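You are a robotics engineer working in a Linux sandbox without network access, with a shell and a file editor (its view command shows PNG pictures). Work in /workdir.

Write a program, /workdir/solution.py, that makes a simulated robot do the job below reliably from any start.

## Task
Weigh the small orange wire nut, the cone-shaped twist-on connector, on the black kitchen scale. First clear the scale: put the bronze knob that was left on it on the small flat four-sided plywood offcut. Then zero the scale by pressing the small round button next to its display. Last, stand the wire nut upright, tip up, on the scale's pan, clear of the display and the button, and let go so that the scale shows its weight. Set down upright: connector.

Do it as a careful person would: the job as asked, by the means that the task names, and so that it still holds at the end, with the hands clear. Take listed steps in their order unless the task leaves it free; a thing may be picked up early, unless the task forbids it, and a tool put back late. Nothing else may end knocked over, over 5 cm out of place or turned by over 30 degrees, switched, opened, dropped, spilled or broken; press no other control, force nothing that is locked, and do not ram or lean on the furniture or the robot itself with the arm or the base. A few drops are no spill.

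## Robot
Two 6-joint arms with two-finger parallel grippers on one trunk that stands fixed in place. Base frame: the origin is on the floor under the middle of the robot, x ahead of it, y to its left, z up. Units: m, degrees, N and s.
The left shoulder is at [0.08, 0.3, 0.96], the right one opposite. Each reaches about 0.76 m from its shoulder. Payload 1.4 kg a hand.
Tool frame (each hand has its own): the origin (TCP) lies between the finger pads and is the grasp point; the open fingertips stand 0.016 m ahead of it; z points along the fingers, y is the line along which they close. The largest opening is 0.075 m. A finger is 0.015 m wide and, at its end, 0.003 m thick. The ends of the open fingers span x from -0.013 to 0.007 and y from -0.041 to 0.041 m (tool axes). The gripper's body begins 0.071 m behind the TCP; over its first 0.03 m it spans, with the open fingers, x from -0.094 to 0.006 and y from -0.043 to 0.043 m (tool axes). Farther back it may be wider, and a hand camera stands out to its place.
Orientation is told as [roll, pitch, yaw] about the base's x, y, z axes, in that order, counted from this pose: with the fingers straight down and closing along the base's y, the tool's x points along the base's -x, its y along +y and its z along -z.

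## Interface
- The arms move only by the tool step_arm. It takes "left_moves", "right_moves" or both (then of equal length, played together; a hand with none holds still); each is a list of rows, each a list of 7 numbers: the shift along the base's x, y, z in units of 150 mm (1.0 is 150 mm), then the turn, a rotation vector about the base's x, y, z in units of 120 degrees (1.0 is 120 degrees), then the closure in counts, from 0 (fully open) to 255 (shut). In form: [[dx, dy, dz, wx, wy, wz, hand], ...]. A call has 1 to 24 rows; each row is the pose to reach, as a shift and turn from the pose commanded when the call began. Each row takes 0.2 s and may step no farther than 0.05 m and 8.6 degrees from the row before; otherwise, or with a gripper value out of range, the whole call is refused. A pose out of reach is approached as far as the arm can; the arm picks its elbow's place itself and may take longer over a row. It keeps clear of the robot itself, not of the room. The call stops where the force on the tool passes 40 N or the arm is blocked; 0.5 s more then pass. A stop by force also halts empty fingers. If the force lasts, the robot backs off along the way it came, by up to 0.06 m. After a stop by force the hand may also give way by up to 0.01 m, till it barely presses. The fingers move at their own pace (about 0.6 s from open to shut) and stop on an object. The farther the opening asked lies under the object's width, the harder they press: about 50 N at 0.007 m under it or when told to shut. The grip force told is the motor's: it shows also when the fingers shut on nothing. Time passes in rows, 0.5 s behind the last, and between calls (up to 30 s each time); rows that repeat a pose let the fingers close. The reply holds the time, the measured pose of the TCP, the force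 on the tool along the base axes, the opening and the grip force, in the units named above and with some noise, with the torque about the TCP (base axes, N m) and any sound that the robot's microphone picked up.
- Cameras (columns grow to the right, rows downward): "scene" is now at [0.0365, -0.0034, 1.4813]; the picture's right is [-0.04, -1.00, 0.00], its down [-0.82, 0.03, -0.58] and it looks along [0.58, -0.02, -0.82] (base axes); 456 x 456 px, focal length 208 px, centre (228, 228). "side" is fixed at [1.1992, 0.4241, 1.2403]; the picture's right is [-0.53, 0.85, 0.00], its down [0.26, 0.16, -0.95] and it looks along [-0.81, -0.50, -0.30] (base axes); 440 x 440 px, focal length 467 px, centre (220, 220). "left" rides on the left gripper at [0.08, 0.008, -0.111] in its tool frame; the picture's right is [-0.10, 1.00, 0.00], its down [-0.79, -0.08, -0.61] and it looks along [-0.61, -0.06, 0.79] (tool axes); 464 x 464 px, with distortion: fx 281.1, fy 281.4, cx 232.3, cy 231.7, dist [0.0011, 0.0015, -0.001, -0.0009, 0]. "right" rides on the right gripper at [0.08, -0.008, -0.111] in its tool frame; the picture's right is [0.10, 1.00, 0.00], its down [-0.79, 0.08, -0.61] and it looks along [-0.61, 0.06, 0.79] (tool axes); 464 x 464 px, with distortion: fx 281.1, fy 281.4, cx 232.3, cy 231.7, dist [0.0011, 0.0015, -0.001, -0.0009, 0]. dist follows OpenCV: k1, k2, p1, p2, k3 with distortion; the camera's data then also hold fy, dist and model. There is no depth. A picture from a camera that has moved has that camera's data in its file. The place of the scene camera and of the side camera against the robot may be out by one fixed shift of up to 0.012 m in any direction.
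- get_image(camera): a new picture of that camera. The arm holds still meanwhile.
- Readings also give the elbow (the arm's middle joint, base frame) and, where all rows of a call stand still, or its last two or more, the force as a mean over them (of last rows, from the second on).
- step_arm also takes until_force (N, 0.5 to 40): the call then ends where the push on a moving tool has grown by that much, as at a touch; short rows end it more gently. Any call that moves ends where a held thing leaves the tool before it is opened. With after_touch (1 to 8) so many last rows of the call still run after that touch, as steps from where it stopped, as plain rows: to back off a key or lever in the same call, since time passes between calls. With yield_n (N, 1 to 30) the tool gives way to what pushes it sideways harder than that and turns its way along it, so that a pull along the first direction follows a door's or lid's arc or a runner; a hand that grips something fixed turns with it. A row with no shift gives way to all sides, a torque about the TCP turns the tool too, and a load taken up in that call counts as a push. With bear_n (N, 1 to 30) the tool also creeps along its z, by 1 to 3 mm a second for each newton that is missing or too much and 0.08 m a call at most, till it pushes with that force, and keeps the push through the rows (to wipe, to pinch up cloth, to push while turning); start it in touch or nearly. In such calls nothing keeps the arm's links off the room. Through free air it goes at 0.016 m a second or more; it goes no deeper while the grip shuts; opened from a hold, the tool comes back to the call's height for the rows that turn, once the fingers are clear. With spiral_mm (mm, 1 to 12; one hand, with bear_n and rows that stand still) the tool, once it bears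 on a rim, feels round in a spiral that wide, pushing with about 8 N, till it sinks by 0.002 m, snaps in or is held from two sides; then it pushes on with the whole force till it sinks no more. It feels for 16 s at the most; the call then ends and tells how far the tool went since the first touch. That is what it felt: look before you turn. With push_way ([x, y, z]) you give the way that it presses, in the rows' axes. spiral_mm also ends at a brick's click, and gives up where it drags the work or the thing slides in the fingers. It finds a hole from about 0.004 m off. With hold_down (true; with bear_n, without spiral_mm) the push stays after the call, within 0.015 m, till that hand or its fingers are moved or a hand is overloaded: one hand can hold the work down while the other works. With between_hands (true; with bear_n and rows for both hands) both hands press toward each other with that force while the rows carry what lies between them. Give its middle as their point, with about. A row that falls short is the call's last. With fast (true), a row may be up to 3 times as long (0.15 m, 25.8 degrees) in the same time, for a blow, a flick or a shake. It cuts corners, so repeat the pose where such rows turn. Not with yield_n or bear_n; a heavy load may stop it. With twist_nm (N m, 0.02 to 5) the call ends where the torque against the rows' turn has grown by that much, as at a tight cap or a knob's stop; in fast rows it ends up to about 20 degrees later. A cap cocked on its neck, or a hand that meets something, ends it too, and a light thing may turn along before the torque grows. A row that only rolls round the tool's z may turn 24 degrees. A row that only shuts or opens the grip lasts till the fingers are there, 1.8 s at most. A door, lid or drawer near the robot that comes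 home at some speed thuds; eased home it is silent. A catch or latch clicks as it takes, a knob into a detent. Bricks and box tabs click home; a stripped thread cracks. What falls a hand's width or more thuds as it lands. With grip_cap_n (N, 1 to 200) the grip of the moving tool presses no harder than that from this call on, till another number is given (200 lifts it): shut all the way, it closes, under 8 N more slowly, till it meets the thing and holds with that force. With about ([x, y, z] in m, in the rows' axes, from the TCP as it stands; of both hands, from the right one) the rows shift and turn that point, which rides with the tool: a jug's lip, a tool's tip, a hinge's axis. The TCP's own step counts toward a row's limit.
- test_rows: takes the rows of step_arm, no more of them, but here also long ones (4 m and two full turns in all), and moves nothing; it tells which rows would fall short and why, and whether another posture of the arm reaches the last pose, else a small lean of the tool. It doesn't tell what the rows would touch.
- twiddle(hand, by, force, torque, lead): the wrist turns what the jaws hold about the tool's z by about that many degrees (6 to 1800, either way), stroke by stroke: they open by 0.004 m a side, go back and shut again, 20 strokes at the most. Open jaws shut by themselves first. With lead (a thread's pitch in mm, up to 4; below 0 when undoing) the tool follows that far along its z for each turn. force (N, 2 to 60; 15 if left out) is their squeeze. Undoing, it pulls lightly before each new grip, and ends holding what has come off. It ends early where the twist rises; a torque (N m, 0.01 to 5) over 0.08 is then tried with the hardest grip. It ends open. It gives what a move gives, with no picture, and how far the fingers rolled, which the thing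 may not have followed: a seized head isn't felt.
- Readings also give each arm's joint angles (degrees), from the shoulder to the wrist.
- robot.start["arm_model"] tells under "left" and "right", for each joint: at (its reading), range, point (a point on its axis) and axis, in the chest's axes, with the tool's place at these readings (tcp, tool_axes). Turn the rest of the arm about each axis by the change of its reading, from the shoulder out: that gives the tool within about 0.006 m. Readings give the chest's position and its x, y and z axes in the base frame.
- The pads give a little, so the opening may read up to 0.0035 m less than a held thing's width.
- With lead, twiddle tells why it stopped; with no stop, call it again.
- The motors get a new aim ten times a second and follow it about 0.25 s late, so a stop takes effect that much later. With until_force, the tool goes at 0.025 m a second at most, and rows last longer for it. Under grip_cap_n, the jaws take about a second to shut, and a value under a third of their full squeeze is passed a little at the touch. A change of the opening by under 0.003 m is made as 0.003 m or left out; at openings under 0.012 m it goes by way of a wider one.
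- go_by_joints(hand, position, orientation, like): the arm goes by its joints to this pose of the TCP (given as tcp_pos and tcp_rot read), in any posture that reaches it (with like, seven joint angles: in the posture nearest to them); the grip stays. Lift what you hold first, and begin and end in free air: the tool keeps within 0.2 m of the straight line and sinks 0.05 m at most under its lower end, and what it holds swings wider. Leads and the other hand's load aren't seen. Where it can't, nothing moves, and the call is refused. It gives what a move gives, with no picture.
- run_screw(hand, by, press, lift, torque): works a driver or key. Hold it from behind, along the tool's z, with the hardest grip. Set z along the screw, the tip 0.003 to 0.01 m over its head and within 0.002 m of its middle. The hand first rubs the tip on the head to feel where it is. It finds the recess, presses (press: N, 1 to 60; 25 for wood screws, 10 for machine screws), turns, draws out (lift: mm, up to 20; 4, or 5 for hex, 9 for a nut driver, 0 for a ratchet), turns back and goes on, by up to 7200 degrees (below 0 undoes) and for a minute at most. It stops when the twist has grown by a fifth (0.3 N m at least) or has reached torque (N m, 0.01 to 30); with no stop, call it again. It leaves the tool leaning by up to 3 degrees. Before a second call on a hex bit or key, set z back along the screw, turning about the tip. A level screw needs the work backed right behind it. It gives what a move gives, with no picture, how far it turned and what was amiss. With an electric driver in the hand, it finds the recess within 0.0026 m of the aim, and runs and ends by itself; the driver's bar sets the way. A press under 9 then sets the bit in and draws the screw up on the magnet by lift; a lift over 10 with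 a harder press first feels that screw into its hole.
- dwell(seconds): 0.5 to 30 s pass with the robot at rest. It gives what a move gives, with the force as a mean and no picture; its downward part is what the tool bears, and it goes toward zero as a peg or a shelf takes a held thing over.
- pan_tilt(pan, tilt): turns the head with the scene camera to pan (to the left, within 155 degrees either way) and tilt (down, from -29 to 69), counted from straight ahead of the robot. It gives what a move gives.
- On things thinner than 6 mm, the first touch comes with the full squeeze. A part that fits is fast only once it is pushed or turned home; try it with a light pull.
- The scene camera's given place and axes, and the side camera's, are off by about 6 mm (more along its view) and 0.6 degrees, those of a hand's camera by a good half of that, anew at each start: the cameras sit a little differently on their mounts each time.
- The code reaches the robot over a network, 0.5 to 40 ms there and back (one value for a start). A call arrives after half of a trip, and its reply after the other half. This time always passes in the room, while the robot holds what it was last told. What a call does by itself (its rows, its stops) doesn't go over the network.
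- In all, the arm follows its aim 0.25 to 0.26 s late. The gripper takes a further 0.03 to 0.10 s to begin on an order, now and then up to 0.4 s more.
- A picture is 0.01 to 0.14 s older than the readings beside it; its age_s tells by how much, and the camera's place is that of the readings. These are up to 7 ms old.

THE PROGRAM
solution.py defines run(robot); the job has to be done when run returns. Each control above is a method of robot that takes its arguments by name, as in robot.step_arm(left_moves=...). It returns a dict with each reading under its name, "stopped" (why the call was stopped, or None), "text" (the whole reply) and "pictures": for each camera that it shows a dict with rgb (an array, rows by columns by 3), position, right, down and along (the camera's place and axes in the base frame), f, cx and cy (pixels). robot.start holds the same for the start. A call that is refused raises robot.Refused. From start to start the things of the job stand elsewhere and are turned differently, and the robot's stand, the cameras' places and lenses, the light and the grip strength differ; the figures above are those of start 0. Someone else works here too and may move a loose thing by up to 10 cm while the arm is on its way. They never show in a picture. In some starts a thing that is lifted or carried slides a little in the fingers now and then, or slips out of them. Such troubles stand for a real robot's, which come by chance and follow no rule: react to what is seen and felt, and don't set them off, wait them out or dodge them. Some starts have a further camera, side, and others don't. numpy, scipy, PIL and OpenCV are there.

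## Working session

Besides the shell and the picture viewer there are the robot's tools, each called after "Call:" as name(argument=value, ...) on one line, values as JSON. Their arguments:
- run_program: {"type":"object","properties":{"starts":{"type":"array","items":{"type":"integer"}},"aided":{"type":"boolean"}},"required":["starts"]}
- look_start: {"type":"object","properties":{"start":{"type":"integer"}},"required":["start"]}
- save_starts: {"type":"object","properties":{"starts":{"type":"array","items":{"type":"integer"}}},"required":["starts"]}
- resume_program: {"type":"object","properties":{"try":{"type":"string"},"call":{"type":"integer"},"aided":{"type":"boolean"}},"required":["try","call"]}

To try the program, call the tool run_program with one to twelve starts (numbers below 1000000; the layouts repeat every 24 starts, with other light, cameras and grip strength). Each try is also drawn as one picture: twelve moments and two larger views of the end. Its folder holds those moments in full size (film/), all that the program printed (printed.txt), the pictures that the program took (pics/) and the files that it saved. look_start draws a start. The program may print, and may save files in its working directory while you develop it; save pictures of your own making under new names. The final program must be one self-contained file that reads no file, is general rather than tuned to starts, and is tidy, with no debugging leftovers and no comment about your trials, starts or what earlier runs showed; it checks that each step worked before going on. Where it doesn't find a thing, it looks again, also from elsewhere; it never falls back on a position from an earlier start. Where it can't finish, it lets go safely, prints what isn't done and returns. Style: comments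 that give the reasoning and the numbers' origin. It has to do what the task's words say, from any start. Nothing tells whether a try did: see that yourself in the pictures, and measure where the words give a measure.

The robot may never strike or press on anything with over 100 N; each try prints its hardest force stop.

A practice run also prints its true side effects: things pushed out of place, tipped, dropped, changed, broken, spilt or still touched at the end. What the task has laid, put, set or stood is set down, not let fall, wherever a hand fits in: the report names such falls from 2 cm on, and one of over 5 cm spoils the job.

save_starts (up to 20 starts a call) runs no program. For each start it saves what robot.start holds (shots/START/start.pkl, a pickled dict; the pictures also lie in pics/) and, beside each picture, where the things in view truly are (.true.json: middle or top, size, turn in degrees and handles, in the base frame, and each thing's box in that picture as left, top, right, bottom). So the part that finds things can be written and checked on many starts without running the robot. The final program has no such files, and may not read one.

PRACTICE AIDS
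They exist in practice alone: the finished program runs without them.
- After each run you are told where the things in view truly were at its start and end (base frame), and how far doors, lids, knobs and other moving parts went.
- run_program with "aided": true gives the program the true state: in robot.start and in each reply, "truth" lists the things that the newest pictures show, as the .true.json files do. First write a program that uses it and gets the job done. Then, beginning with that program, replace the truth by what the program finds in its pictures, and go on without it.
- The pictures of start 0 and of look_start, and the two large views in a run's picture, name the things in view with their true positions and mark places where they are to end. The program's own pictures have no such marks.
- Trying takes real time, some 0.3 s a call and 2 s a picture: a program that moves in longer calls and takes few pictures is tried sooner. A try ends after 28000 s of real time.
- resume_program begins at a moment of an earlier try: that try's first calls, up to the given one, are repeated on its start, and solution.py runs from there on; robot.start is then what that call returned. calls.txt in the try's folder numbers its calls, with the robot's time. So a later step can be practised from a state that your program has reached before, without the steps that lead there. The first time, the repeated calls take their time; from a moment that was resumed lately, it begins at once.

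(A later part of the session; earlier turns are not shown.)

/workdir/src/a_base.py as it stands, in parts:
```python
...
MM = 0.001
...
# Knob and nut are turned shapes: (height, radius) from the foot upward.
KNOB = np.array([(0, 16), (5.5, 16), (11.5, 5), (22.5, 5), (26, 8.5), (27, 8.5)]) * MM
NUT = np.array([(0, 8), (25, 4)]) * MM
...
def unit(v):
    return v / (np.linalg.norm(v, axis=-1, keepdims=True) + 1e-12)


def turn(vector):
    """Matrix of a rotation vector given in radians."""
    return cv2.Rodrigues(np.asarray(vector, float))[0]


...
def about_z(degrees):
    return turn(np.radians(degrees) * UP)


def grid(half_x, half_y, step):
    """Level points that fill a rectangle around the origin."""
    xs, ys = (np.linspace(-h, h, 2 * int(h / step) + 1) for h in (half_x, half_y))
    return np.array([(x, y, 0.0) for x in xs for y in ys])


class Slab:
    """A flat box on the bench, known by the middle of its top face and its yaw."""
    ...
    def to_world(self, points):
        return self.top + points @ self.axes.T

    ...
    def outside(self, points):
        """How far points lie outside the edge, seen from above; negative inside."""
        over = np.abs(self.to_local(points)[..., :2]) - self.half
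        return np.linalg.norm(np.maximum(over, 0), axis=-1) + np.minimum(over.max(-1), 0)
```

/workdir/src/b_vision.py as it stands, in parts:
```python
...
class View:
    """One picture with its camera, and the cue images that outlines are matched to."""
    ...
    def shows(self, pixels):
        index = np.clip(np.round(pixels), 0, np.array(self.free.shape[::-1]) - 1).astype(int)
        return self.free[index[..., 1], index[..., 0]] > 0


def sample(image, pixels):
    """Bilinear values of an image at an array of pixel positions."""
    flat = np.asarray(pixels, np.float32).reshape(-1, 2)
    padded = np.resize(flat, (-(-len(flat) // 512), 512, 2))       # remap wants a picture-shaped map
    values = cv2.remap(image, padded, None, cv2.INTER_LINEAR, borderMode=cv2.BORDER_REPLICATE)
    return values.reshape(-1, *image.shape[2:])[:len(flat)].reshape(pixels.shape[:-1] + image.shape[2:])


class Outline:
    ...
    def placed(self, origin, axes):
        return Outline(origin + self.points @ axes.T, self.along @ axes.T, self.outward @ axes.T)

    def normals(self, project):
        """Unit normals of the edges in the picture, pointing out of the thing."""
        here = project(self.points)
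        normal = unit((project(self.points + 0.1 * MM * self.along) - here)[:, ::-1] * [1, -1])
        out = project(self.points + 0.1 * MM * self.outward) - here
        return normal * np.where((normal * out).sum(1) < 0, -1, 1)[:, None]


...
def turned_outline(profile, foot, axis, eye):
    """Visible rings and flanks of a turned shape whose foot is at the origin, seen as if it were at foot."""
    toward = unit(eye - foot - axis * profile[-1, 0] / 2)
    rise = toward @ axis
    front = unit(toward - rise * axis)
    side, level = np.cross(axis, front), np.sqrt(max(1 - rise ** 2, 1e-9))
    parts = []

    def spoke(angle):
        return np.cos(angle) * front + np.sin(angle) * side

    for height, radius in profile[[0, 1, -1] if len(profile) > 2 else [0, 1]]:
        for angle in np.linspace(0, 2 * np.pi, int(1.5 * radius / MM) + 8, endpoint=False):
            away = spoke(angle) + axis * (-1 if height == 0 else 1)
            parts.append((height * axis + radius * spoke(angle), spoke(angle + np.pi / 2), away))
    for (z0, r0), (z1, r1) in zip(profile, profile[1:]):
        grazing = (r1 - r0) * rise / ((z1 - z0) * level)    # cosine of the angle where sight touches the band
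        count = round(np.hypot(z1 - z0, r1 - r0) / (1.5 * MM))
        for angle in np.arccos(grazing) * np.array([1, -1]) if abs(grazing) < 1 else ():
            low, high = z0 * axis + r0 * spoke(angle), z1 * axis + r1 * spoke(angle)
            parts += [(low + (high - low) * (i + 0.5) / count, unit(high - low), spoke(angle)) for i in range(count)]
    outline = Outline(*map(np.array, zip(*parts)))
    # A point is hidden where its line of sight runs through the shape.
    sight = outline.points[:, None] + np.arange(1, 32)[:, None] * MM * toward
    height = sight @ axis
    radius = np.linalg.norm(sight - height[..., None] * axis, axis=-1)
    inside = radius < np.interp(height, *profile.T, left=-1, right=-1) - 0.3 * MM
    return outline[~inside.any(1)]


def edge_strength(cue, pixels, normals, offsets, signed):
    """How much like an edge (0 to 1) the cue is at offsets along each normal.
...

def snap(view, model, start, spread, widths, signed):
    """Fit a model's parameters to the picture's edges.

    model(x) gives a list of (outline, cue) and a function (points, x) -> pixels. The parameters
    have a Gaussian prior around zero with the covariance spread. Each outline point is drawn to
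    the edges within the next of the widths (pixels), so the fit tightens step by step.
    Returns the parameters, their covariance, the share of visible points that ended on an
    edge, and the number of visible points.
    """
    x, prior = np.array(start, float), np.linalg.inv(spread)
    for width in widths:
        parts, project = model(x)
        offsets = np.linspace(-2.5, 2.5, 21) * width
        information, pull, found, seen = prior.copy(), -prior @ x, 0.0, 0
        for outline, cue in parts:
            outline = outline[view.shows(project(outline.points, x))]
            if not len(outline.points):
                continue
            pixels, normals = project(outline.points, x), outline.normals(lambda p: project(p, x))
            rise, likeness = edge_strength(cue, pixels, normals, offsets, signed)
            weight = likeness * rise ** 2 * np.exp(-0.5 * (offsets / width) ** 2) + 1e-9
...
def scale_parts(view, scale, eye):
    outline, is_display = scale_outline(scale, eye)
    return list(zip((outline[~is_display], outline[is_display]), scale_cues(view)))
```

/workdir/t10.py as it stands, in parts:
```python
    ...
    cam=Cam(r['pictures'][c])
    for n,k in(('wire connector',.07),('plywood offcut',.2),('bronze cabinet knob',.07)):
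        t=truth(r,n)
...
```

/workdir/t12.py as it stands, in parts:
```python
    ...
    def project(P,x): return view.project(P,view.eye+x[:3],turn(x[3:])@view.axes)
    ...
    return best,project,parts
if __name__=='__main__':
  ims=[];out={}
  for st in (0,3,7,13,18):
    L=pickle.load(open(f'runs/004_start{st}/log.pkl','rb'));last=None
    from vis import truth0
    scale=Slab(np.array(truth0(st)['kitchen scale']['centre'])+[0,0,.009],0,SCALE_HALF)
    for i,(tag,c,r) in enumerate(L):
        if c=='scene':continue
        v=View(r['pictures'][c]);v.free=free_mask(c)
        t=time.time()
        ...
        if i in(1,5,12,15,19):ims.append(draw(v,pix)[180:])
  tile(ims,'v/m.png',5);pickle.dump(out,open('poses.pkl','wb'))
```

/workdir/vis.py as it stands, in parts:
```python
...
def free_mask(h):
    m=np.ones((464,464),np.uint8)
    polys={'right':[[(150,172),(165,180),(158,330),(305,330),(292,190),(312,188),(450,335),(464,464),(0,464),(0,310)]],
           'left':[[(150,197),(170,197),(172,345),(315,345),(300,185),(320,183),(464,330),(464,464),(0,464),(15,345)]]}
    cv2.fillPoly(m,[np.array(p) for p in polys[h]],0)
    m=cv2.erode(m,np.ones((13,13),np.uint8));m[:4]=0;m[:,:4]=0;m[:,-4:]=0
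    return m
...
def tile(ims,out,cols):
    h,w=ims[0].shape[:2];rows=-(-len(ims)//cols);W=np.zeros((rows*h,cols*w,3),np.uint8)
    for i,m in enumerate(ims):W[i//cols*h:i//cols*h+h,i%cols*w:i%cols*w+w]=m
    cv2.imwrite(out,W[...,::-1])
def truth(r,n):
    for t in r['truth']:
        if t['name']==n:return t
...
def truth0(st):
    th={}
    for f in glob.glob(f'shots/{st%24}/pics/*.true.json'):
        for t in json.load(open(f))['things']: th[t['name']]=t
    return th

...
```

View /workdir/v/m.png

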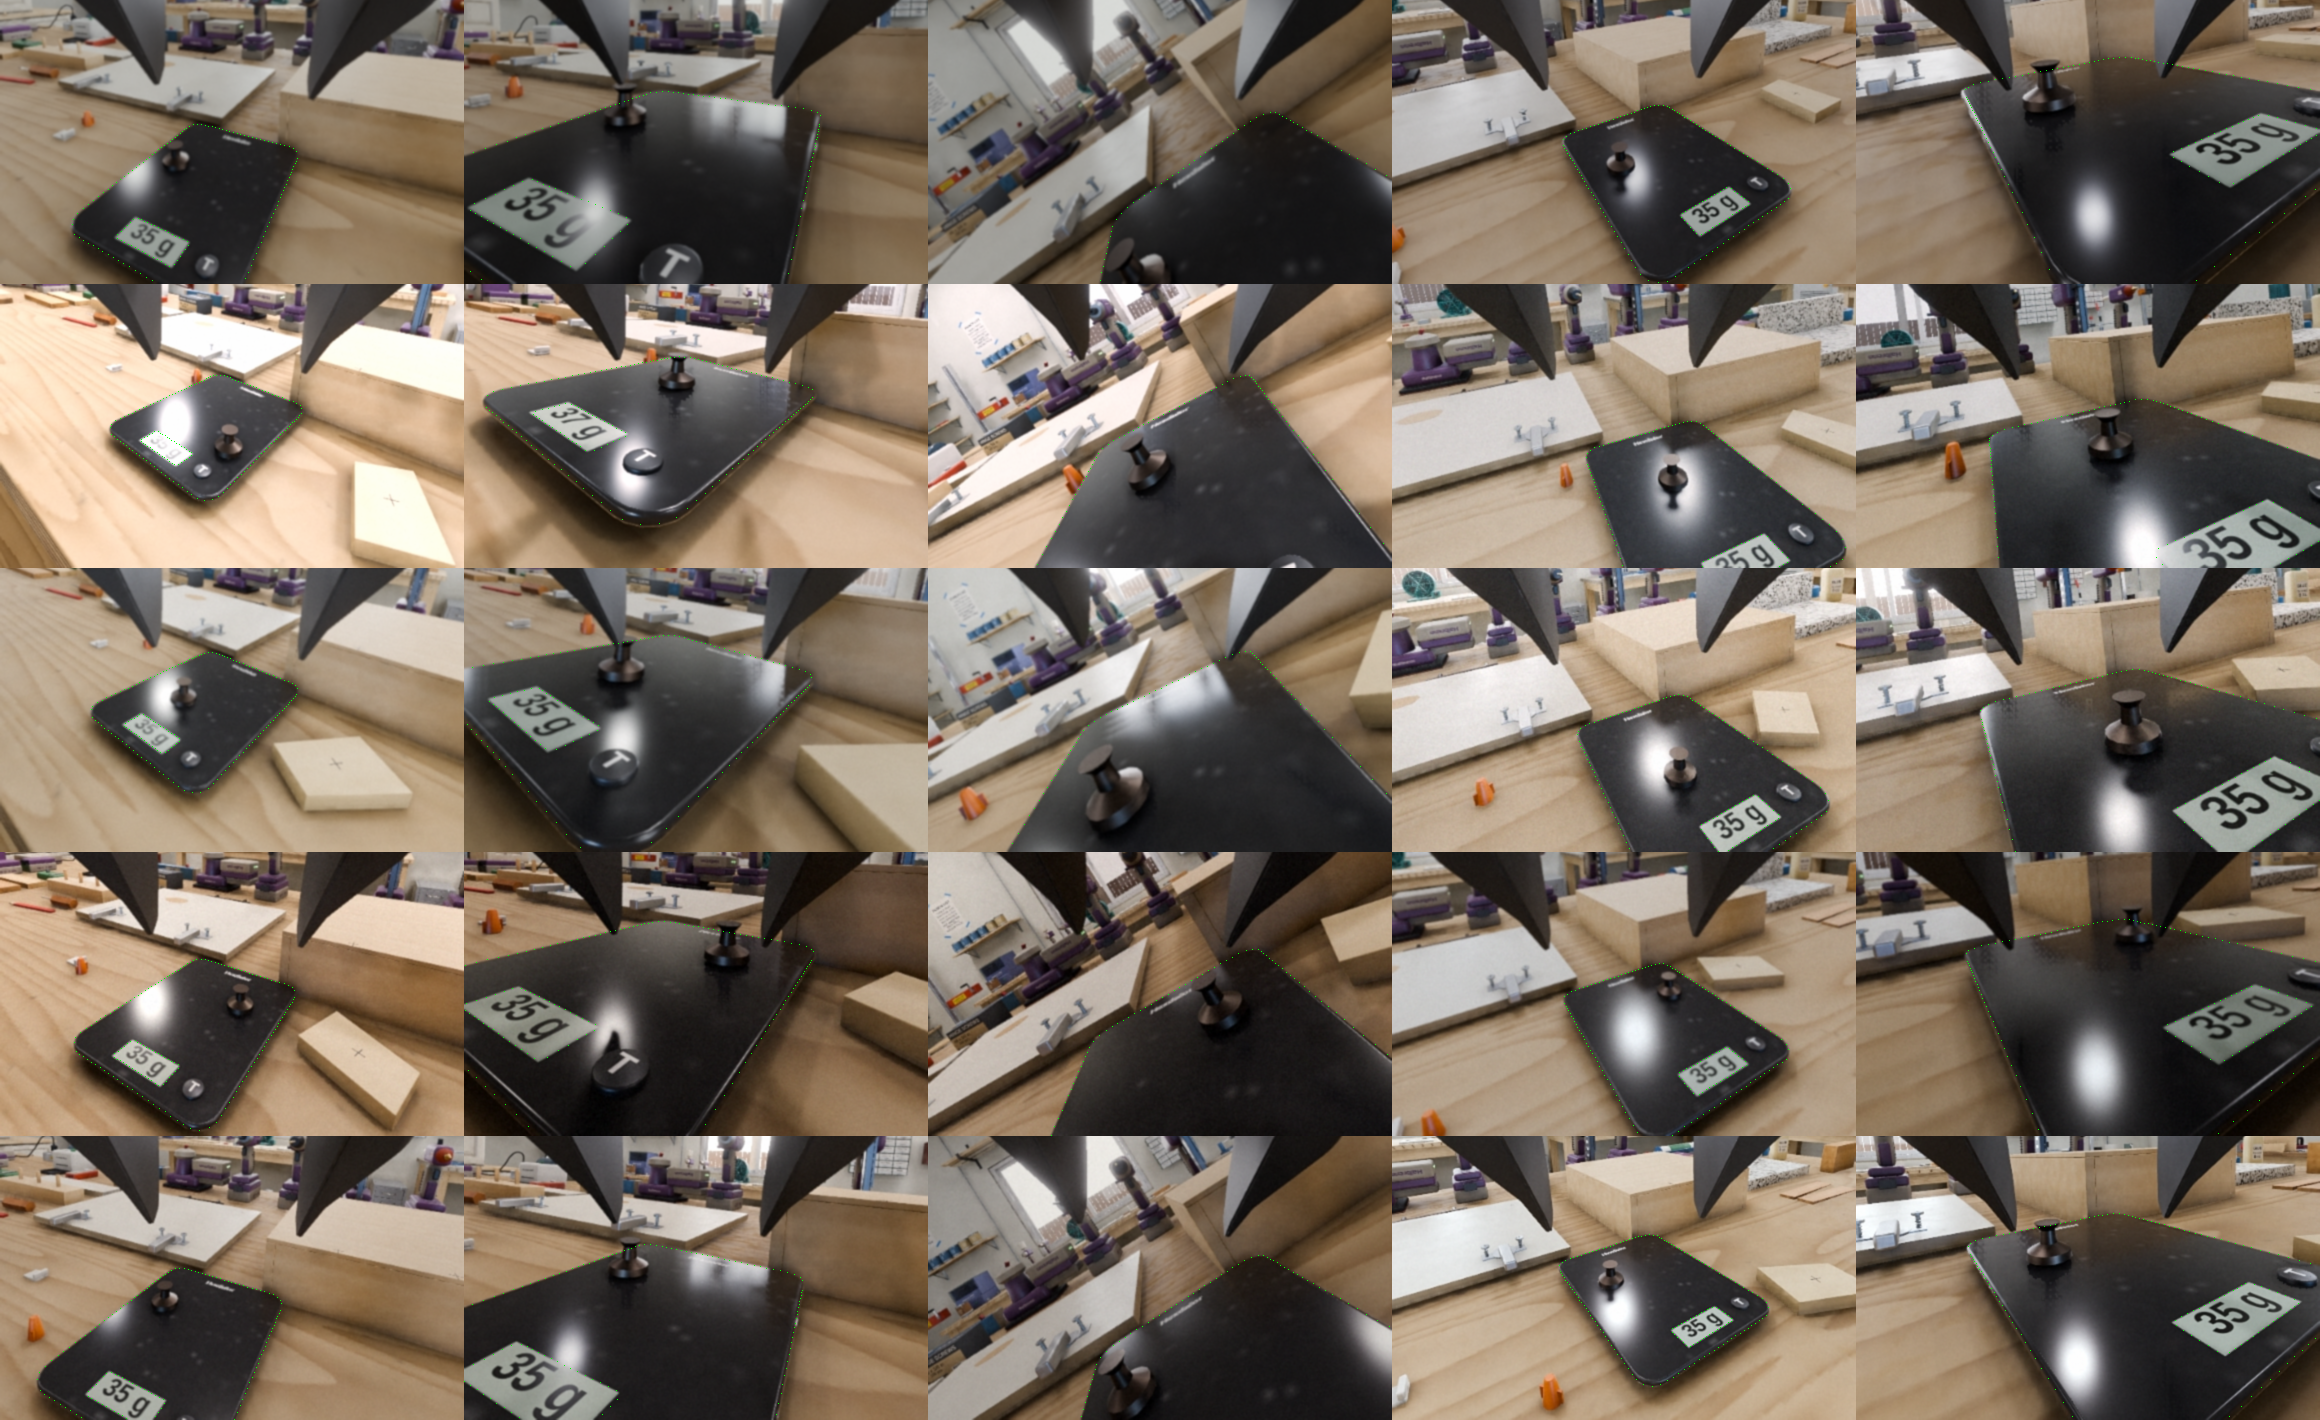

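```bash
cd /workdir && cat > t13.py <<'E'
from t12 import *
poses=pickle.load(open('poses.pkl','rb'))
def colour_cue(view): return np.log(view.rgb+20)/.08
def search(view,profile,spots,cue):
    best=[]
    cells=np.round(spots[:,:2]/.04).astype(int)
    for cell in np.unique(cells,axis=0):
        feet=spots[(cells==cell).all(1)];mid=feet.mean(0)
        o=turned_outline(profile,mid,UP,view.eye)[::2]
        n=o.placed(mid,np.eye(3)).normals(view.project)
        U=view.project(feet[:,None]+o.points)
        like=edge_strength(cue,U,n,np.zeros(1),False)[1][...,0]*view.shows(U)
        s=like.mean(1);best.append((s.max(),feet[s.argmax()]))
    return sorted(best,key=lambda b:-b[0])
def fit(view,profile,foot,sd,cue,widths=(2,1.5,1,1,1,.8)):
    o=turned_outline(profile,foot,UP,view.eye).placed(foot,np.eye(3))
    x,C,q,n=snap(view,lambda x:([(o,cue)],lambda P,x:view.project(P+x)),np.zeros(3),np.diag(sd)**2,widths,False)
    return foot+x,q,n,view.project(o.points+x)
def data():
  for st in (0,3,7,13,18):
    L=pickle.load(open(f'runs/004_start{st}/log.pkl','rb'))
    from vis import truth0
    scale=Slab(np.array(truth0(st)['kitchen scale']['centre'])+[0,0,.009],0,SCALE_HALF)
    for i,(tag,c,r) in enumerate(L):
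        if c=='scene':continue
        v=View(r['pictures'][c]);v.free=free_mask(c);v.eye,v.axes=poses[st,i]
        yield st,i,v,scale,r
def crop(v,pix,size=200):
    u=(pix.min(0)+pix.max(0))/2;w=np.ptp(pix,axis=0).max()*1.4;s=size/w;M=np.array([[-s,0,size/2+s*u[0]],[0,-s,size/2+s*u[1]]])
    im=cv2.warpAffine((255*(v.rgb/255)**.7).astype(np.uint8),M,(size,size),flags=cv2.INTER_CUBIC)
    for p in pix@M[:,:2].T+M[:,2]: cv2.circle(im,tuple(np.round(p).astype(int)),1,(0,255,0),-1)
    return im
if __name__=='__main__':
  ims=[];E=[]
  for st,i,v,scale,r in data():
    t=truth(r,'bronze cabinet knob')
    if t is None:continue
    T=np.array(t['centre']);T[2]=.898
    vis=v.shows(v.project(T+turned_outline(KNOB,T,UP,v.eye).points)).mean()
    if vis<.6:continue
    t0=time.time();cue=colour_cue(v)
    b=search(v,KNOB,scale.to_world(grid(.1,.075,.002)),cv2.GaussianBlur(cue,(0,0),1)*1.5)
    F=[fit(v,KNOB,f,[.005,.005,.002],cue) for s,f in b[:5]]
    good=[f for f in F if np.linalg.norm(f[0]-T)<.008];bad=[f for f in F if np.linalg.norm(f[0]-T)>.015]
    gq=max([f[1] for f in good],default=0);bq=max([f[1]*min(1,f[2]/60) for f in bad],default=0)
    sg=max([s for s,f in b if np.linalg.norm(f-T)<.01],default=0);sb=max([s for s,f in b if np.linalg.norm(f-T)>.02],default=0)
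    f=max(F,key=lambda f:f[1]*min(1,f[2]/60));d=unit(T-v.eye);e=f[0]-T
    E.append([e@d*1e3,e@unit(np.cross(UP,d))*1e3,e[2]*1e3,gq,bq,sg,sb,time.time()-t0])
    if gq-bq<.1 or np.linalg.norm(e)>.005:print(st,i,np.round(E[-1],2).tolist())
    if i%4==1:ims.append(crop(v,f[3]))
  E=np.array(E);np.set_printoptions(precision=2);print(len(E),np.median(E,0),E.std(0),E.min(0),E.max(0),sep='\n');tile(ims[:32],'v/m.png',8)
E
python t13.py
```

```text
0 1 [2.86, 0.66, 0.07, 0.46, 0.4, 0.55, 0.5, 0.24]
0 2 [4.69, 0.15, -0.57, 0.49, 0.42, 0.6, 0.52, 0.24]
0 3 [5.35, 0.67, -0.59, 0.44, 0.42, 0.6, 0.53, 0.23]
0 4 [6.0, 0.29, -0.25, 0.41, 0.35, 0.52, 0.47, 0.24]
0 5 [-4.46, -0.48, -0.83, 0.46, 0.3, 0.47, 0.4, 0.23]
0 6 [-6.71, -0.8, -0.39, 0.41, 0.3, 0.0, 0.41, 0.23]
0 7 [7.37, -0.26, 0.25, 0.4, 0.31, 0.61, 0.44, 0.22]
0 8 [9.17, -0.46, -0.38, 0.42, 0.3, 0.61, 0.4, 0.23]
0 9 [6.17, -0.13, 0.51, 0.49, 0.28, 0.54, 0.42, 0.2]
0 10 [7.16, 0.73, 0.46, 0.54, 0.35, 0.43, 0.5, 0.22]
0 11 [6.33, 0.0, -0.27, 0.46, 0.22, 0.57, 0.37, 0.21]
0 13 [2.4, -10.83, 0.29, 0.0, 0.37, 0.0, 0.48, 0.18]
0 14 [4.25, 0.21, -0.35, 0.46, 0.38, 0.6, 0.51, 0.17]
0 17 [4.72, 0.79, -0.92, 0.56, 0.34, 0.69, 0.42, 0.18]
0 18 [5.34, 0.72, -0.75, 0.49, 0.28, 0.56, 0.41, 0.24]
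0 19 [10.42, 2.65, -1.5, 0.47, 0.24, 0.58, 0.37, 0.26]
0 20 [9.12, 2.32, -1.4, 0.46, 0.22, 0.61, 0.36, 0.23]
0 21 [6.17, 1.77, -0.78, 0.44, 0.35, 0.58, 0.36, 0.18]
0 24 [7.53, 1.36, -0.47, 0.0, 0.28, 0.0, 0.41, 0.19]
0 25 [5.55, 0.41, -1.01, 0.46, 0.2, 0.56, 0.34, 0.18]
0 28 [4.59, 0.64, -1.14, 0.52, 0.41, 0.64, 0.5, 0.17]
3 5 [8.43, -1.0, -0.44, 0.4, 0.29, 0.63, 0.41, 0.17]
3 6 [8.27, -0.99, -0.4, 0.38, 0.26, 0.64, 0.41, 0.17]
3 7 [8.42, -1.06, -0.4, 0.38, 0.27, 0.62, 0.4, 0.17]
3 8 [8.78, -0.7, -0.31, 0.41, 0.27, 0.65, 0.41, 0.17]
3 9 [8.04, -0.83, -0.46, 0.45, 0.29, 0.64, 0.4, 0.17]
3 10 [4.84, 0.13, -0.12, 0.43, 0.29, 0.6, 0.46, 0.17]
3 12 [7.71, -0.01, -0.56, 0.41, 0.23, 0.57, 0.39, 0.17]
3 19 [7.35, -0.64, -1.05, 0.45, 0.26, 0.65, 0.38, 0.18]
3 21 [6.27, -0.65, -0.98, 0.46, 0.29, 0.63, 0.39, 0.22]
3 23 [6.32, -0.6, -0.9, 0.42, 0.29, 0.62, 0.43, 0.16]
3 26 [5.93, -0.03, -1.38, 0.5, 0.27, 0.67, 0.36, 0.16]
3 27 [7.48, 0.31, -1.24, 0.39, 0.21, 0.59, 0.33, 0.17]
7 4 [-3.12, 0.27, -0.75, 0.42, 0.32, 0.56, 0.52, 0.18]
7 7 [18.19, -1.11, 0.18, 0.0, 0.55, 0.0, 0.39, 0.18]
7 9 [5.28, -0.37, 0.38, 0.54, 0.29, 0.48, 0.39, 0.18]
7 10 [5.61, 0.8, 0.16, 0.45, 0.25, 0.56, 0.42, 0.18]
7 12 [5.78, -0.64, -0.37, 0.43, 0.29, 0.6, 0.39, 0.18]
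7 19 [5.14, 0.11, -0.33, 0.48, 0.28, 0.57, 0.41, 0.18]
7 20 [5.82, 0.16, 0.04, 0.42, 0.26, 0.54, 0.38, 0.18]
7 21 [5.71, 0.0, -0.69, 0.47, 0.25, 0.58, 0.38, 0.18]
7 22 [6.44, -0.05, -0.76, 0.45, 0.22, 0.54, 0.37, 0.18]
7 23 [6.05, -0.35, -1.14, 0.48, 0.23, 0.59, 0.34, 0.23]
7 24 [4.94, 0.03, -0.38, 0.48, 0.34, 0.61, 0.46, 0.25]
7 26 [3.3, -0.46, -1.17, 0.4, 0.33, 0.58, 0.31, 0.18]
7 27 [8.44, -2.06, 2.25, 0.0, 0.33, 0.0, 0.39, 0.18]
13 3 [4.58, -1.17, -0.68, 0.49, 0.38, 0.65, 0.49, 0.25]
13 4 [5.27, -1.15, -0.57, 0.44, 0.33, 0.54, 0.47, 0.25]
13 5 [7.68, -1.7, -0.46, 0.0, 0.26, 0.59, 0.42, 0.26]
13 6 [-5.25, -1.73, -0.36, 0.38, 0.33, 0.63, 0.46, 0.25]
13 8 [-1.58, -0.66, -0.98, 0.4, 0.3, 0.49, 0.37, 0.2]
13 10 [8.15, -0.33, -1.03, 0.0, 0.32, 0.6, 0.42, 0.18]
13 12 [7.53, -0.57, -0.86, 0.0, 0.29, 0.54, 0.38, 0.25]
13 13 [-5.74, 3.53, 1.24, 0.45, 0.31, 0.62, 0.44, 0.23]
13 14 [4.46, -0.92, -0.69, 0.53, 0.37, 0.68, 0.46, 0.22]
13 17 [3.82, 0.26, -0.15, 0.45, 0.39, 0.62, 0.48, 0.18]
13 18 [2.62, 0.14, -0.02, 0.39, 0.35, 0.59, 0.5, 0.18]
13 20 [-3.54, 0.96, 0.07, 0.37, 0.31, 0.54, 0.41, 0.18]
13 21 [9.76, -0.06, -0.64, 0.0, 0.28, 0.53, 0.33, 0.18]
13 24 [3.25, -0.1, -0.55, 0.37, 0.33, 0.49, 0.5, 0.19]
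13 26 [-2.22, -0.95, 0.13, 0.36, 0.28, 0.44, 0.42, 0.18]
13 28 [3.42, 0.08, -0.04, 0.49, 0.39, 0.67, 0.48, 0.17]
18 2 [4.55, -0.11, -0.37, 0.51, 0.37, 0.66, 0.53, 0.17]
18 3 [5.35, -0.09, -0.41, 0.5, 0.32, 0.62, 0.47, 0.17]
18 4 [6.02, 0.85, -0.14, 0.51, 0.28, 0.55, 0.46, 0.21]
18 6 [-7.08, -0.11, 0.21, 0.45, 0.3, 0.45, 0.4, 0.25]
18 7 [8.89, -0.31, -0.39, 0.0, 0.33, 0.53, 0.48, 0.22]
18 11 [5.32, 0.07, 0.34, 0.54, 0.24, 0.59, 0.36, 0.18]
18 12 [7.92, 0.04, -0.98, 0.0, 0.26, 0.5, 0.42, 0.18]
18 14 [4.62, -0.21, -0.33, 0.48, 0.36, 0.62, 0.53, 0.17]
18 16 [4.72, 1.23, -0.73, 0.58, 0.44, 0.69, 0.55, 0.17]
18 17 [4.98, 1.11, -0.26, 0.55, 0.46, 0.68, 0.54, 0.18]
18 18 [6.28, 1.21, -0.5, 0.51, 0.37, 0.61, 0.48, 0.18]
18 19 [10.41, 1.67, -1.42, 0.0, 0.23, 0.58, 0.37, 0.18]
18 21 [-5.18, 1.16, 1.1, 0.35, 0.26, 0.57, 0.37, 0.18]
18 23 [-3.72, 1.23, 0.63, 0.41, 0.32, 0.58, 0.38, 0.18]
18 24 [-5.67, 1.44, 0.25, 0.41, 0.25, 0.57, 0.37, 0.18]
18 26 [9.24, -3.46, -1.53, 0.0, 0.24, 0.57, 0.37, 0.18]
18 28 [5.02, 0.93, -0.89, 0.52, 0.42, 0.62, 0.52, 0.18]
136
[ 3.8  -0.07 -0.38  0.46  0.29  0.59  0.41  0.18]
[4.41 1.29 0.62 0.14 0.06 0.12 0.05 0.03]
[ -7.08 -10.83  -1.53   0.     0.2    0.     0.31   0.15]
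[18.19  3.53  2.25  0.58  0.55  0.72  0.55  0.26]
```

View /workdir/v/m.png

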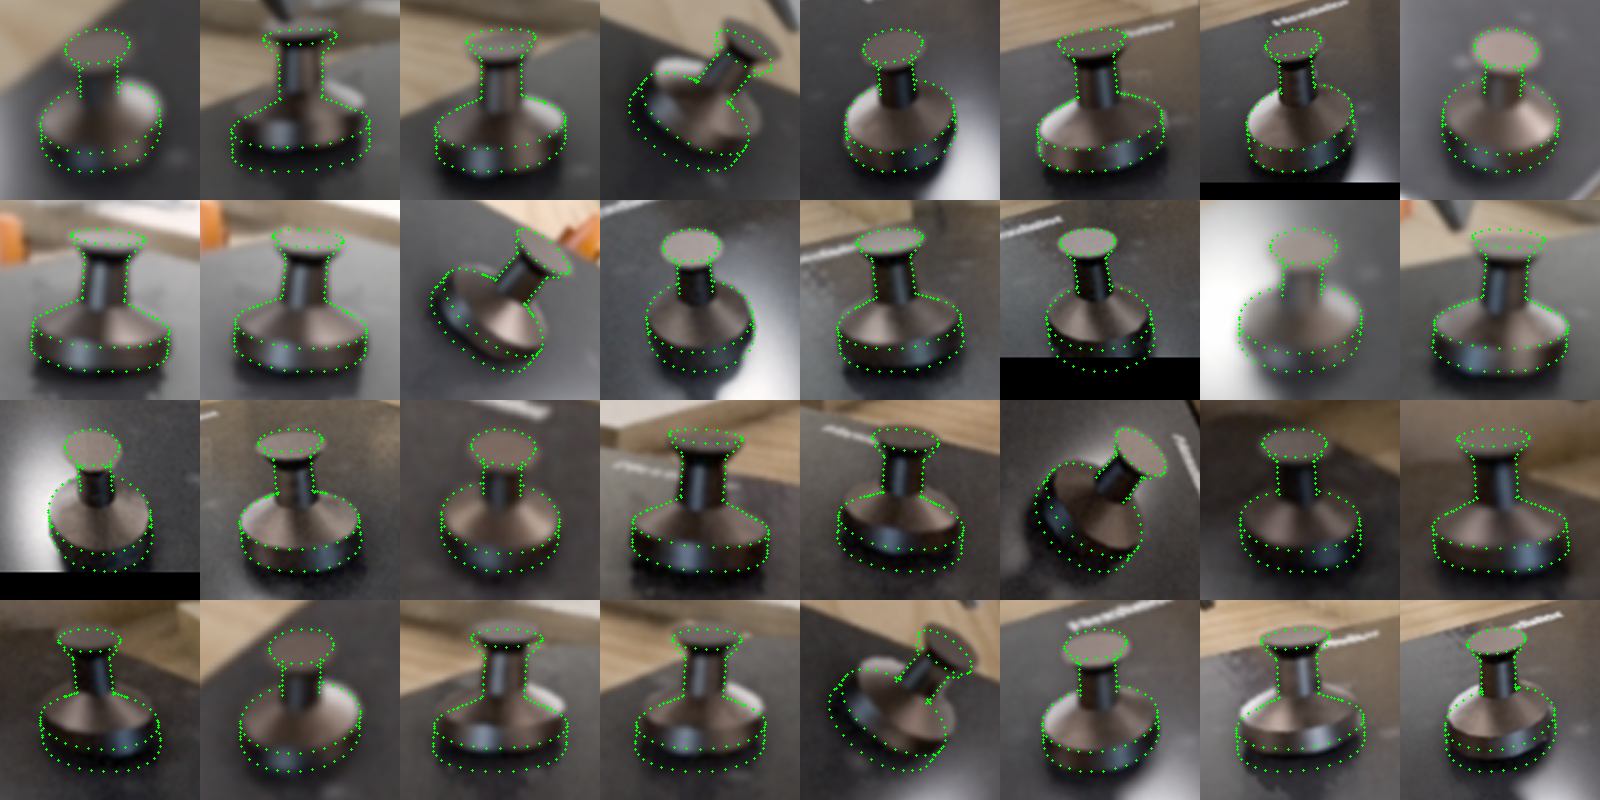

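```bash
cd /workdir && cat > t14.py <<'E'
from t13 import *
import t13
D=[]
for st,i,v,scale,r in data():
    t=truth(r,'bronze cabinet knob')
    if t is None:continue
    T=np.array(t['centre']);T[2]=.898
    if v.shows(v.project(T+turned_outline(KNOB,T,UP,v.eye).points)).mean()<.9:continue
    d=v.eye-T;el=np.degrees(np.arcsin(unit(d)[2]));D.append((st,i,v,T,el,np.linalg.norm(d)))
ims=[]
for st,i,v,T,el,dist in sorted(D,key=lambda d:d[5]*(1+d[4]/15))[:8]:
    s=unit(np.cross(UP,v.eye-T));a=np.linspace(-.02,.02,400);z=np.linspace(.033,-.007,400)
    P=T+a[None,:,None]*s+z[:,None,None]*UP
    im=sample(v.rgb,v.project(P));im=(255*np.clip(im/200,0,1)**.6).astype(np.uint8)
    for k in range(0,400,50):im[::4,k]=(0,255,0);im[(330-k)%400,::4]=(0,255,0)
    cv2.putText(im,'%.0f deg %.2f'%(el,dist),(3,12),0,.45,(255,255,0));ims.append(im)
tile(ims,'v/m.png',4)
E
python t14.py
```

```text
(no output)
```

View /workdir/v/m.png

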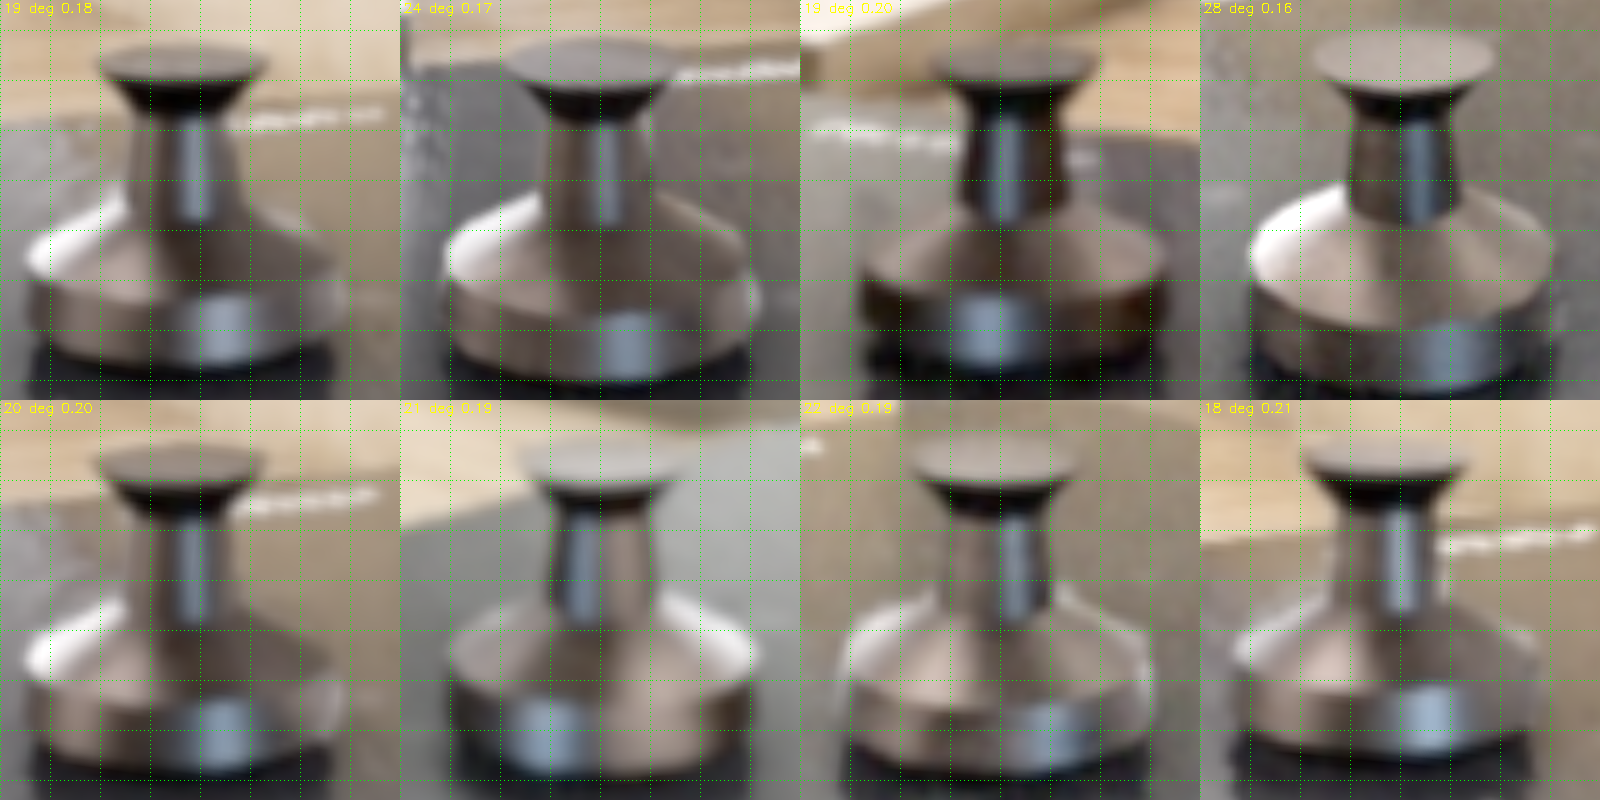

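```bash
cd /workdir && python - <<'E'
import re
s=open('src/a_base.py').read()
s=s.replace("KNOB = np.array([(0, 16), (5.5, 16), (11.5, 5), (22.5, 5), (26, 8.5), (27, 8.5)]) * MM","KNOB = np.array([(2, 16), (8, 15.2), (13, 5.8), (23, 5), (27, 8.8)]) * MM   # a chamfer hides its lowest 2 mm")
open('src/a_base.py','w').write(s)
s=open('src/b_vision.py').read()
s=s.replace("(-1 if height == 0 else 1)","(-1 if height == profile[0, 0] else 1)")
open('src/b_vision.py','w').write(s)
E
python t13.py
```

```text
0 5 [-12.42, -0.96, -0.86, 0.0, 0.27, 0.34, 0.38, 0.29]
0 6 [-13.44, -1.39, -0.84, 0.0, 0.31, 0.0, 0.38, 0.3]
0 13 [2.89, -15.16, -0.27, 0.0, 0.38, 0.32, 0.47, 0.18]
7 7 [13.2, -1.04, 0.02, 0.0, 0.28, 0.0, 0.4, 0.24]
7 27 [7.99, -2.44, 1.81, 0.0, 0.27, 0.0, 0.42, 0.22]
13 8 [-8.13, -0.97, -1.19, 0.0, 0.28, 0.0, 0.39, 0.23]
13 13 [-3.83, 3.6, 0.3, 0.53, 0.3, 0.63, 0.45, 0.18]
13 19 [-5.81, -0.52, 0.01, 0.39, 0.26, 0.45, 0.36, 0.21]
13 20 [-4.76, 0.12, -0.25, 0.36, 0.29, 0.5, 0.38, 0.2]
13 24 [-151.75, 16.97, -0.4, 0.39, 0.4, 0.5, 0.52, 0.19]
13 26 [-7.71, -0.96, -0.45, 0.0, 0.27, 0.0, 0.33, 0.2]
18 6 [-14.64, -1.77, -0.34, 0.0, 0.37, 0.0, 0.4, 0.24]
18 8 [-6.47, 0.04, -0.94, 0.42, 0.3, 0.0, 0.42, 0.23]
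18 20 [5.01, 1.67, -0.97, 0.52, 0.2, 0.62, 0.36, 0.2]
18 21 [-8.28, 1.0, -0.94, 0.0, 0.24, 0.0, 0.38, 0.19]
18 26 [4.66, -3.42, -0.59, 0.61, 0.2, 0.72, 0.36, 0.19]
136
[ 1.06 -0.15 -0.06  0.56  0.29  0.61  0.41  0.2 ]
[13.45  2.15  0.46  0.15  0.05  0.16  0.05  0.03]
[-151.75  -15.16   -1.19    0.      0.19    0.      0.33    0.15]
[13.2  16.97  1.81  0.7   0.45  0.77  0.55  0.3 ]
```

```bash
cd /workdir && cat > src/c_find.py <<'E'
# ---------------------------------------------------------------- finding the things

def colour_cue(view):
    """Log colours, so that the dark knob's edges count as much as those of light wood."""
    return np.log(view.rgb + 20) / 0.08


def orange_cue(view):
    """Red over green: 0.1 to 0.3 on wood, 0.5 and more on the nut, whatever the brightness."""
    red, green, _ = cv2.split(view.rgb)
    return np.log((red + 10) / (green + 10))


def bench_map(view, image, height, step):
    """The image laid out on a level plane in front of the robot, and that plane's points."""
    xs, ys = np.arange(0.33, 1.0, step), np.arange(-0.75, 0.75, step)
    points = np.stack(np.broadcast_arrays(xs[:, None], ys, height), -1)
    return sample(image, view.project(points)), points


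def peaks(score, points, count, apart):
    """Indices of the best places within the arms' reach, no two of them closer than apart."""
    from_shoulder = np.hypot(points[..., 0] - 0.08, np.abs(points[..., 1]) - 0.3)
    score, found = np.where((from_shoulder < 0.8) & (points[..., 0] > 0.4), score, -np.inf), []
    for _ in range(count):
        found.append(np.unravel_index(score.argmax(), score.shape))
        score[np.linalg.norm(points - points[found[-1]], axis=-1) < apart] = -np.inf
    return found


def rectangles(view, image, half, height, band, count):
    """Places where a rectangle of the given size is higher in the image than all four of its surroundings."""
    step = 2.5 * MM
    plan, points = bench_map(view, image, height, step)
    reach = int((np.linalg.norm(half) + band) / step) + 1
    cells = np.moveaxis(np.mgrid[-reach:reach + 1, -reach:reach + 1], 0, -1) * step
    yaws, scores = np.arange(-90, 90, 5), []
    for yaw in yaws:
        local, sides = cells @ about_z(yaw)[:2, :2], []
        for axis, sign in ((0, 1), (0, -1), (1, 1), (1, -1)):
            over = sign * local[..., axis] - half[axis]
            beside = np.abs(local[..., 1 - axis]) < half[1 - axis] - step
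            inner, outer = beside & (over < 0) & (over > -2 * band), beside & (over > 0) & (over < band)
            sides.append(cv2.filter2D(plan, -1, np.float32(inner / inner.sum() - outer / outer.sum())))
        scores.append(np.min(sides, 0) + 0.25 * np.mean(sides, 0))
    best, which = np.max(scores, 0), np.argmax(scores, 0)
    return [(best[i], Slab(points[i], yaws[which[i]], half)) for i in peaks(best, points, count, half[1])]


def fit_slab(view, slab, parts, spread, widths, signed):
    """Shift and turn a slab till its outline lies on the edges; spread is in metres and radians."""
    def project(points, x):
        return view.project(slab.top + x[:3] + (points - slab.top) @ turn(x[3] * UP).T)

    x, _, match, seen = snap(view, parts, project, np.zeros(4), np.diag(spread) ** 2, widths, signed)
    return Slab(slab.top + x[:3], slab.yaw + np.degrees(x[3]), slab.half), match, seen


def find_scale(view):
    """The scale in a head picture: a dark rectangle with the display at one end. None if there is none."""
    warm = cv2.split(view.rgb)[0] - 0.8 * cv2.split(view.rgb)[2]
    dark = -np.clip(warm / np.percentile(warm, 70), 0, 0.6)
    fits = []
    for _, rough in rectangles(view, dark, SCALE_HALF, BENCH_GUESS + SCALE_HEIGHT, 12 * MM, 3):
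        for yaw in (rough.yaw, rough.yaw + 180):
            slab = Slab(rough.top, yaw, SCALE_HALF)
            fits.append(fit_slab(view, slab, scale_parts(view, slab, view.eye), (0.02, 0.02, 0.02, 0.1),
                                 (2, 2, 1.5, 1, 1, 0.7, 0.7, 0.7), True))
    scale, match, _ = max(fits, key=lambda fit: fit[1] * fit[2])
    return scale if match > 0.5 else None


def offcut_guesses(view, scale):
    """Pale rectangles of the offcut's size in a head picture, the likeliest first."""
    pale = np.log(cv2.split(view.rgb)[1] + 10)
    found = rectangles(view, pale, OFFCUT_HALF, scale.top[2] - SCALE_HEIGHT + OFFCUT_HEIGHT, 8 * MM, 4)
    return [(contrast, slab) for contrast, slab in found if contrast > 0.01 and scale.outside(slab.top) > 0]


def nut_guesses(view, scale):
    """Small orange spots in a head picture, the likeliest first."""
    step, bench = 2 * MM, scale.top[2] - SCALE_HEIGHT
    plan, points = bench_map(view, orange_cue(view), bench + NUT[-1, 0] / 2, step)
    around = np.hypot(*np.mgrid[-13:14, -13:14]) * step
    # Measured against the most orange of its surroundings, a pencil or a handle doesn't stand out.
    spot = cv2.GaussianBlur(plan, (0, 0), 1) - cv2.dilate(plan, np.uint8((around > 22 * MM) & (around < 26 * MM)))
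    return [(spot[i], np.r_[points[i][:2], bench]) for i in peaks(spot, points, 3, 30 * MM) if spot[i] > 0.03]


E
python - <<'E'
s=open('/workdir/src/b_vision.py').read()
s=s.replace("def snap(view, model, start, spread, widths, signed):","def snap(view, parts, project, start, spread, widths, signed):")
s=s.replace("model(x) gives a list of (outline, cue) and a function (points, x) -> pixels. The parameters","parts is a list of (outline, cue), and project(points, x) gives pixels. The parameters x")
s=s.replace("        parts, project = model(x)\n","")
open('/workdir/src/b_vision.py','w').write(s)
E
cat > lib.py <<'E'
import pickle,time,sys,glob
for _f in sorted(glob.glob('/workdir/src/[a-y]_*.py')):exec(compile(open(_f).read(),_f,'exec'))
from vis import truth,tile,free_mask,truth0
np.set_printoptions(suppress=True,linewidth=200,precision=1)
E
cat > t15.py <<'E'
from lib import *
S=[(st,pickle.load(open(f'shots/{st}/start.pkl','rb'))['pictures']['scene']) for st in range(40)]
S+=[(st,pickle.load(open(f'runs/004_start{st}/log.pkl','rb'))[0][2]['pictures']['scene']) for st in (0,3,7,13,18)]
for st,p in S:
    v=View(p);T=truth0(st);t=time.time();s=find_scale(v)
    if s is None:print(st,'none');continue
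    e=s.top-T['kitchen scale']['centre']-[0,0,.009]
    O=offcut_guesses(v,s);N=nut_guesses(v,s)
    d=lambda p,n:np.linalg.norm((p-e-T[n]['centre'])[:2])*1e3
    print(st,e*1e3,'%.1f'%s.yaw,'O',' '.join('%.2f:%.0f'%(c,d(o.top,'plywood offcut')) for c,o in O[:3]),'N',' '.join('%.2f:%.0f'%(c,d(o,'wire connector')) for c,o in N),'t %.1f'%(time.time()-t))
E
python t15.py
```

```text
0 [10.4  9.1 17.1] -0.0 O 0.38:2 0.19:110 0.17:628 N 0.32:4 0.09:214 0.08:578 t 5.0
1 [ 9.8  4.7 -2.2] -0.1 O 0.24:8 0.17:534 0.16:553 N 0.31:4 0.08:508 0.07:258 t 4.9
2 [15.8  3.3  5.7] 0.0 O 0.16:177 0.15:210 0.14:232 N 0.30:5 0.10:1015 0.10:494 t 4.9
3 [  9.4   2.6 -15.4] -0.2 O 0.26:4 0.20:647 0.18:296 N 0.30:1 0.14:566 0.08:198 t 4.1
4 [ 1.7 15.1 -0.6] 0.3 O 0.43:6 0.19:491 0.17:282 N 0.20:4 0.09:560 0.08:238 t 3.9
5 [ 9.2  9.4 -4.8] -0.6 O 0.17:3 0.14:321 0.14:214 N 0.27:5 0.10:715 0.08:149 t 3.9
6 [  0.1   2.8 -22.4] -0.0 O 0.21:143 0.19:442 0.19:1 N 0.38:2 0.07:815 0.05:488 t 3.6
7 [ 4.9 -2.  -0.4] 0.1 O 0.28:8 0.23:675 0.17:645 N 0.21:3 0.08:933 0.06:618 t 3.5
8 [-12.1  10.5   5.4] 0.4 O 0.23:4 0.20:498 0.17:473 N 0.32:5 0.11:226 0.11:638 t 3.6
9 [17.4 -5.7 -7.9] -0.2 O 0.22:3 0.21:354 0.20:916 N 0.22:2 0.09:179 0.08:618 t 3.5
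10 [-4.1 21.5 -2.8] 0.4 O 0.43:2 0.19:608 N 0.40:3 0.18:515 0.13:419 t 3.5
11 [9.5 8.5 4.6] -0.2 O 0.27:5 0.23:599 0.21:483 N 0.39:2 0.08:803 0.04:474 t 3.5
12 [  7.7   0.3 -10.9] -0.5 O 0.21:3 0.18:605 0.16:440 N 0.36:2 0.08:488 0.07:162 t 3.5
13 [  3.7 -20.3   5.2] -0.3 O 0.42:2 0.22:278 0.19:826 N 0.34:7 0.09:599 0.04:626 t 3.5
14 [-13.8   4.7  -2.4] 0.0 O 0.21:400 0.18:118 0.17:683 N 0.32:3 0.10:901 0.05:290 t 3.5
15 [17.8  7.7 -8.3] -0.5 O 0.19:2 0.16:253 0.15:544 N 0.21:3 0.07:528 0.07:206 t 3.6
16 [  5.  -20.6  -6.9] -0.6 O 0.36:7 0.19:285 0.18:239 N 0.28:2 0.12:493 0.10:207 t 3.5
17 [16.8  6.  10. ] 0.2 O 0.21:300 0.20:6 0.19:397 N 0.17:4 0.13:722 0.10:509 t 3.5
18 [10.2 -3.7  1.4] 0.1 O 0.25:3 0.23:179 0.15:228 N 0.37:2 0.10:479 0.10:822 t 3.4
19 [14.3  6.9 -6. ] 0.5 O 0.23:550 0.21:3 0.17:289 N 0.35:9 0.10:406 0.04:679 t 3.4
20 [ -4.4 -12.   -2.1] -0.5 O 0.36:4 0.32:541 0.22:583 N 0.39:3 0.07:868 0.07:293 t 3.4
21 [10.2 -4.3 -0.1] -0.4 O 0.26:3 0.23:925 0.14:279 N 0.23:5 0.09:691 0.06:266 t 3.4
22 [ 29.2 -17.2   6.9] -0.9 O 0.22:497 0.19:8 0.17:273 N 0.29:1 0.10:207 0.07:193 t 3.3
23 [ 6.5 -7.6 -9.3] -0.2 O 0.21:565 0.20:108 0.20:11 N 0.40:3 0.32:535 0.09:502 t 3.4
24 [ 9.3 10.9 -6.3] -0.1 O 0.26:226 0.25:4 0.19:640 N 0.28:4 0.22:430 0.09:211 t 3.4
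25 [-4.4  2.5  5.4] -0.4 O 0.33:5 0.26:552 0.16:652 N 0.38:2 0.10:179 0.08:520 t 3.5
26 [  7.2 -10.1  -2. ] -0.3 O 0.22:1128 0.17:65 0.15:668 N 0.34:3 0.13:997 0.07:284 t 3.5
27 [ 17.8   4.6 -13.7] 0.0 O 0.31:3 0.26:648 0.18:595 N 0.17:3 0.10:581 0.10:594 t 3.5
28 [ -0.9  -1.9 -10.5] -0.6 O 0.42:6 0.17:267 0.16:237 N 0.19:2 0.13:212 0.11:925 t 3.5
29 [ 1.6 -5.8 -7.6] -0.5 O 0.21:5 0.16:466 0.15:575 N 0.21:4 0.09:485 0.08:1075 t 3.5
30 [ 2.6  1.6 -5. ] -0.4 O 0.32:2 0.23:446 0.20:505 N 0.40:3 0.11:487 0.11:773 t 3.5
31 [12.5 -3.  -0.7] -0.6 O 0.32:1 0.25:291 0.21:479 N 0.35:1 0.11:192 0.10:958 t 3.5
32 [  3.5   0.6 -10.1] -0.0 O 0.24:3 0.23:497 0.20:276 N 0.30:3 0.11:642 0.11:224 t 3.5
33 [11.   5.3  2.8] -0.1 O 0.24:3 0.20:249 0.16:214 N 0.25:4 0.11:620 0.07:511 t 3.8
34 [ 9.  -1.   6.3] -0.1 O 0.44:2 0.22:313 0.17:265 N 0.39:2 0.17:498 0.08:550 t 3.5
35 [-5.5 -7.   8.1] -1.1 O 0.32:605 0.27:5 0.18:96 N 0.36:1 0.10:848 0.10:239 t 3.8
36 [ 5.7 -1.6 -9.3] -0.4 O 0.25:4 0.25:491 0.18:435 N 0.33:5 0.08:850 0.07:161 t 3.7
37 [4.1 8.6 1.6] -0.2 O 0.39:2 0.25:286 0.19:324 N 0.34:3 0.20:454 0.07:199 t 3.6
38 [ 10.  -12.8  -4.8] -1.1 O 0.31:404 0.26:389 0.21:1110 N 0.29:4 0.16:515 0.12:290 t 3.7
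39 [  4.3 -12.9   0.7] -0.7 O 0.30:4 0.20:505 0.16:323 N 0.32:3 0.09:208 0.09:150 t 3.6
0 [ 8.9  9.4 15.7] -0.1 O 0.52:1024 0.37:3 0.25:982 N 0.30:4 0.06:213 0.04:917 t 3.8
3 [ 11.1   2.9 -17. ] -0.2 O 0.26:5 0.25:518 0.23:639 N 0.25:1 0.21:439 0.07:875 t 4.3
7 [ 4.  -1.3  1.2] 0.1 O 0.32:8 0.19:509 0.19:865 N 0.24:3 0.14:384 0.08:510 t 4.0
13 [  0.5 -23.6   3.4] -0.4 O 0.41:2 0.27:481 0.26:602 N 0.31:6 0.13:355 0.12:402 t 3.8
18 [12.1 -3.3  0.9] 0.0 O 0.30:531 0.23:847 0.23:2 N 0.31:3 0.09:148 0.06:478 t 3.6
```

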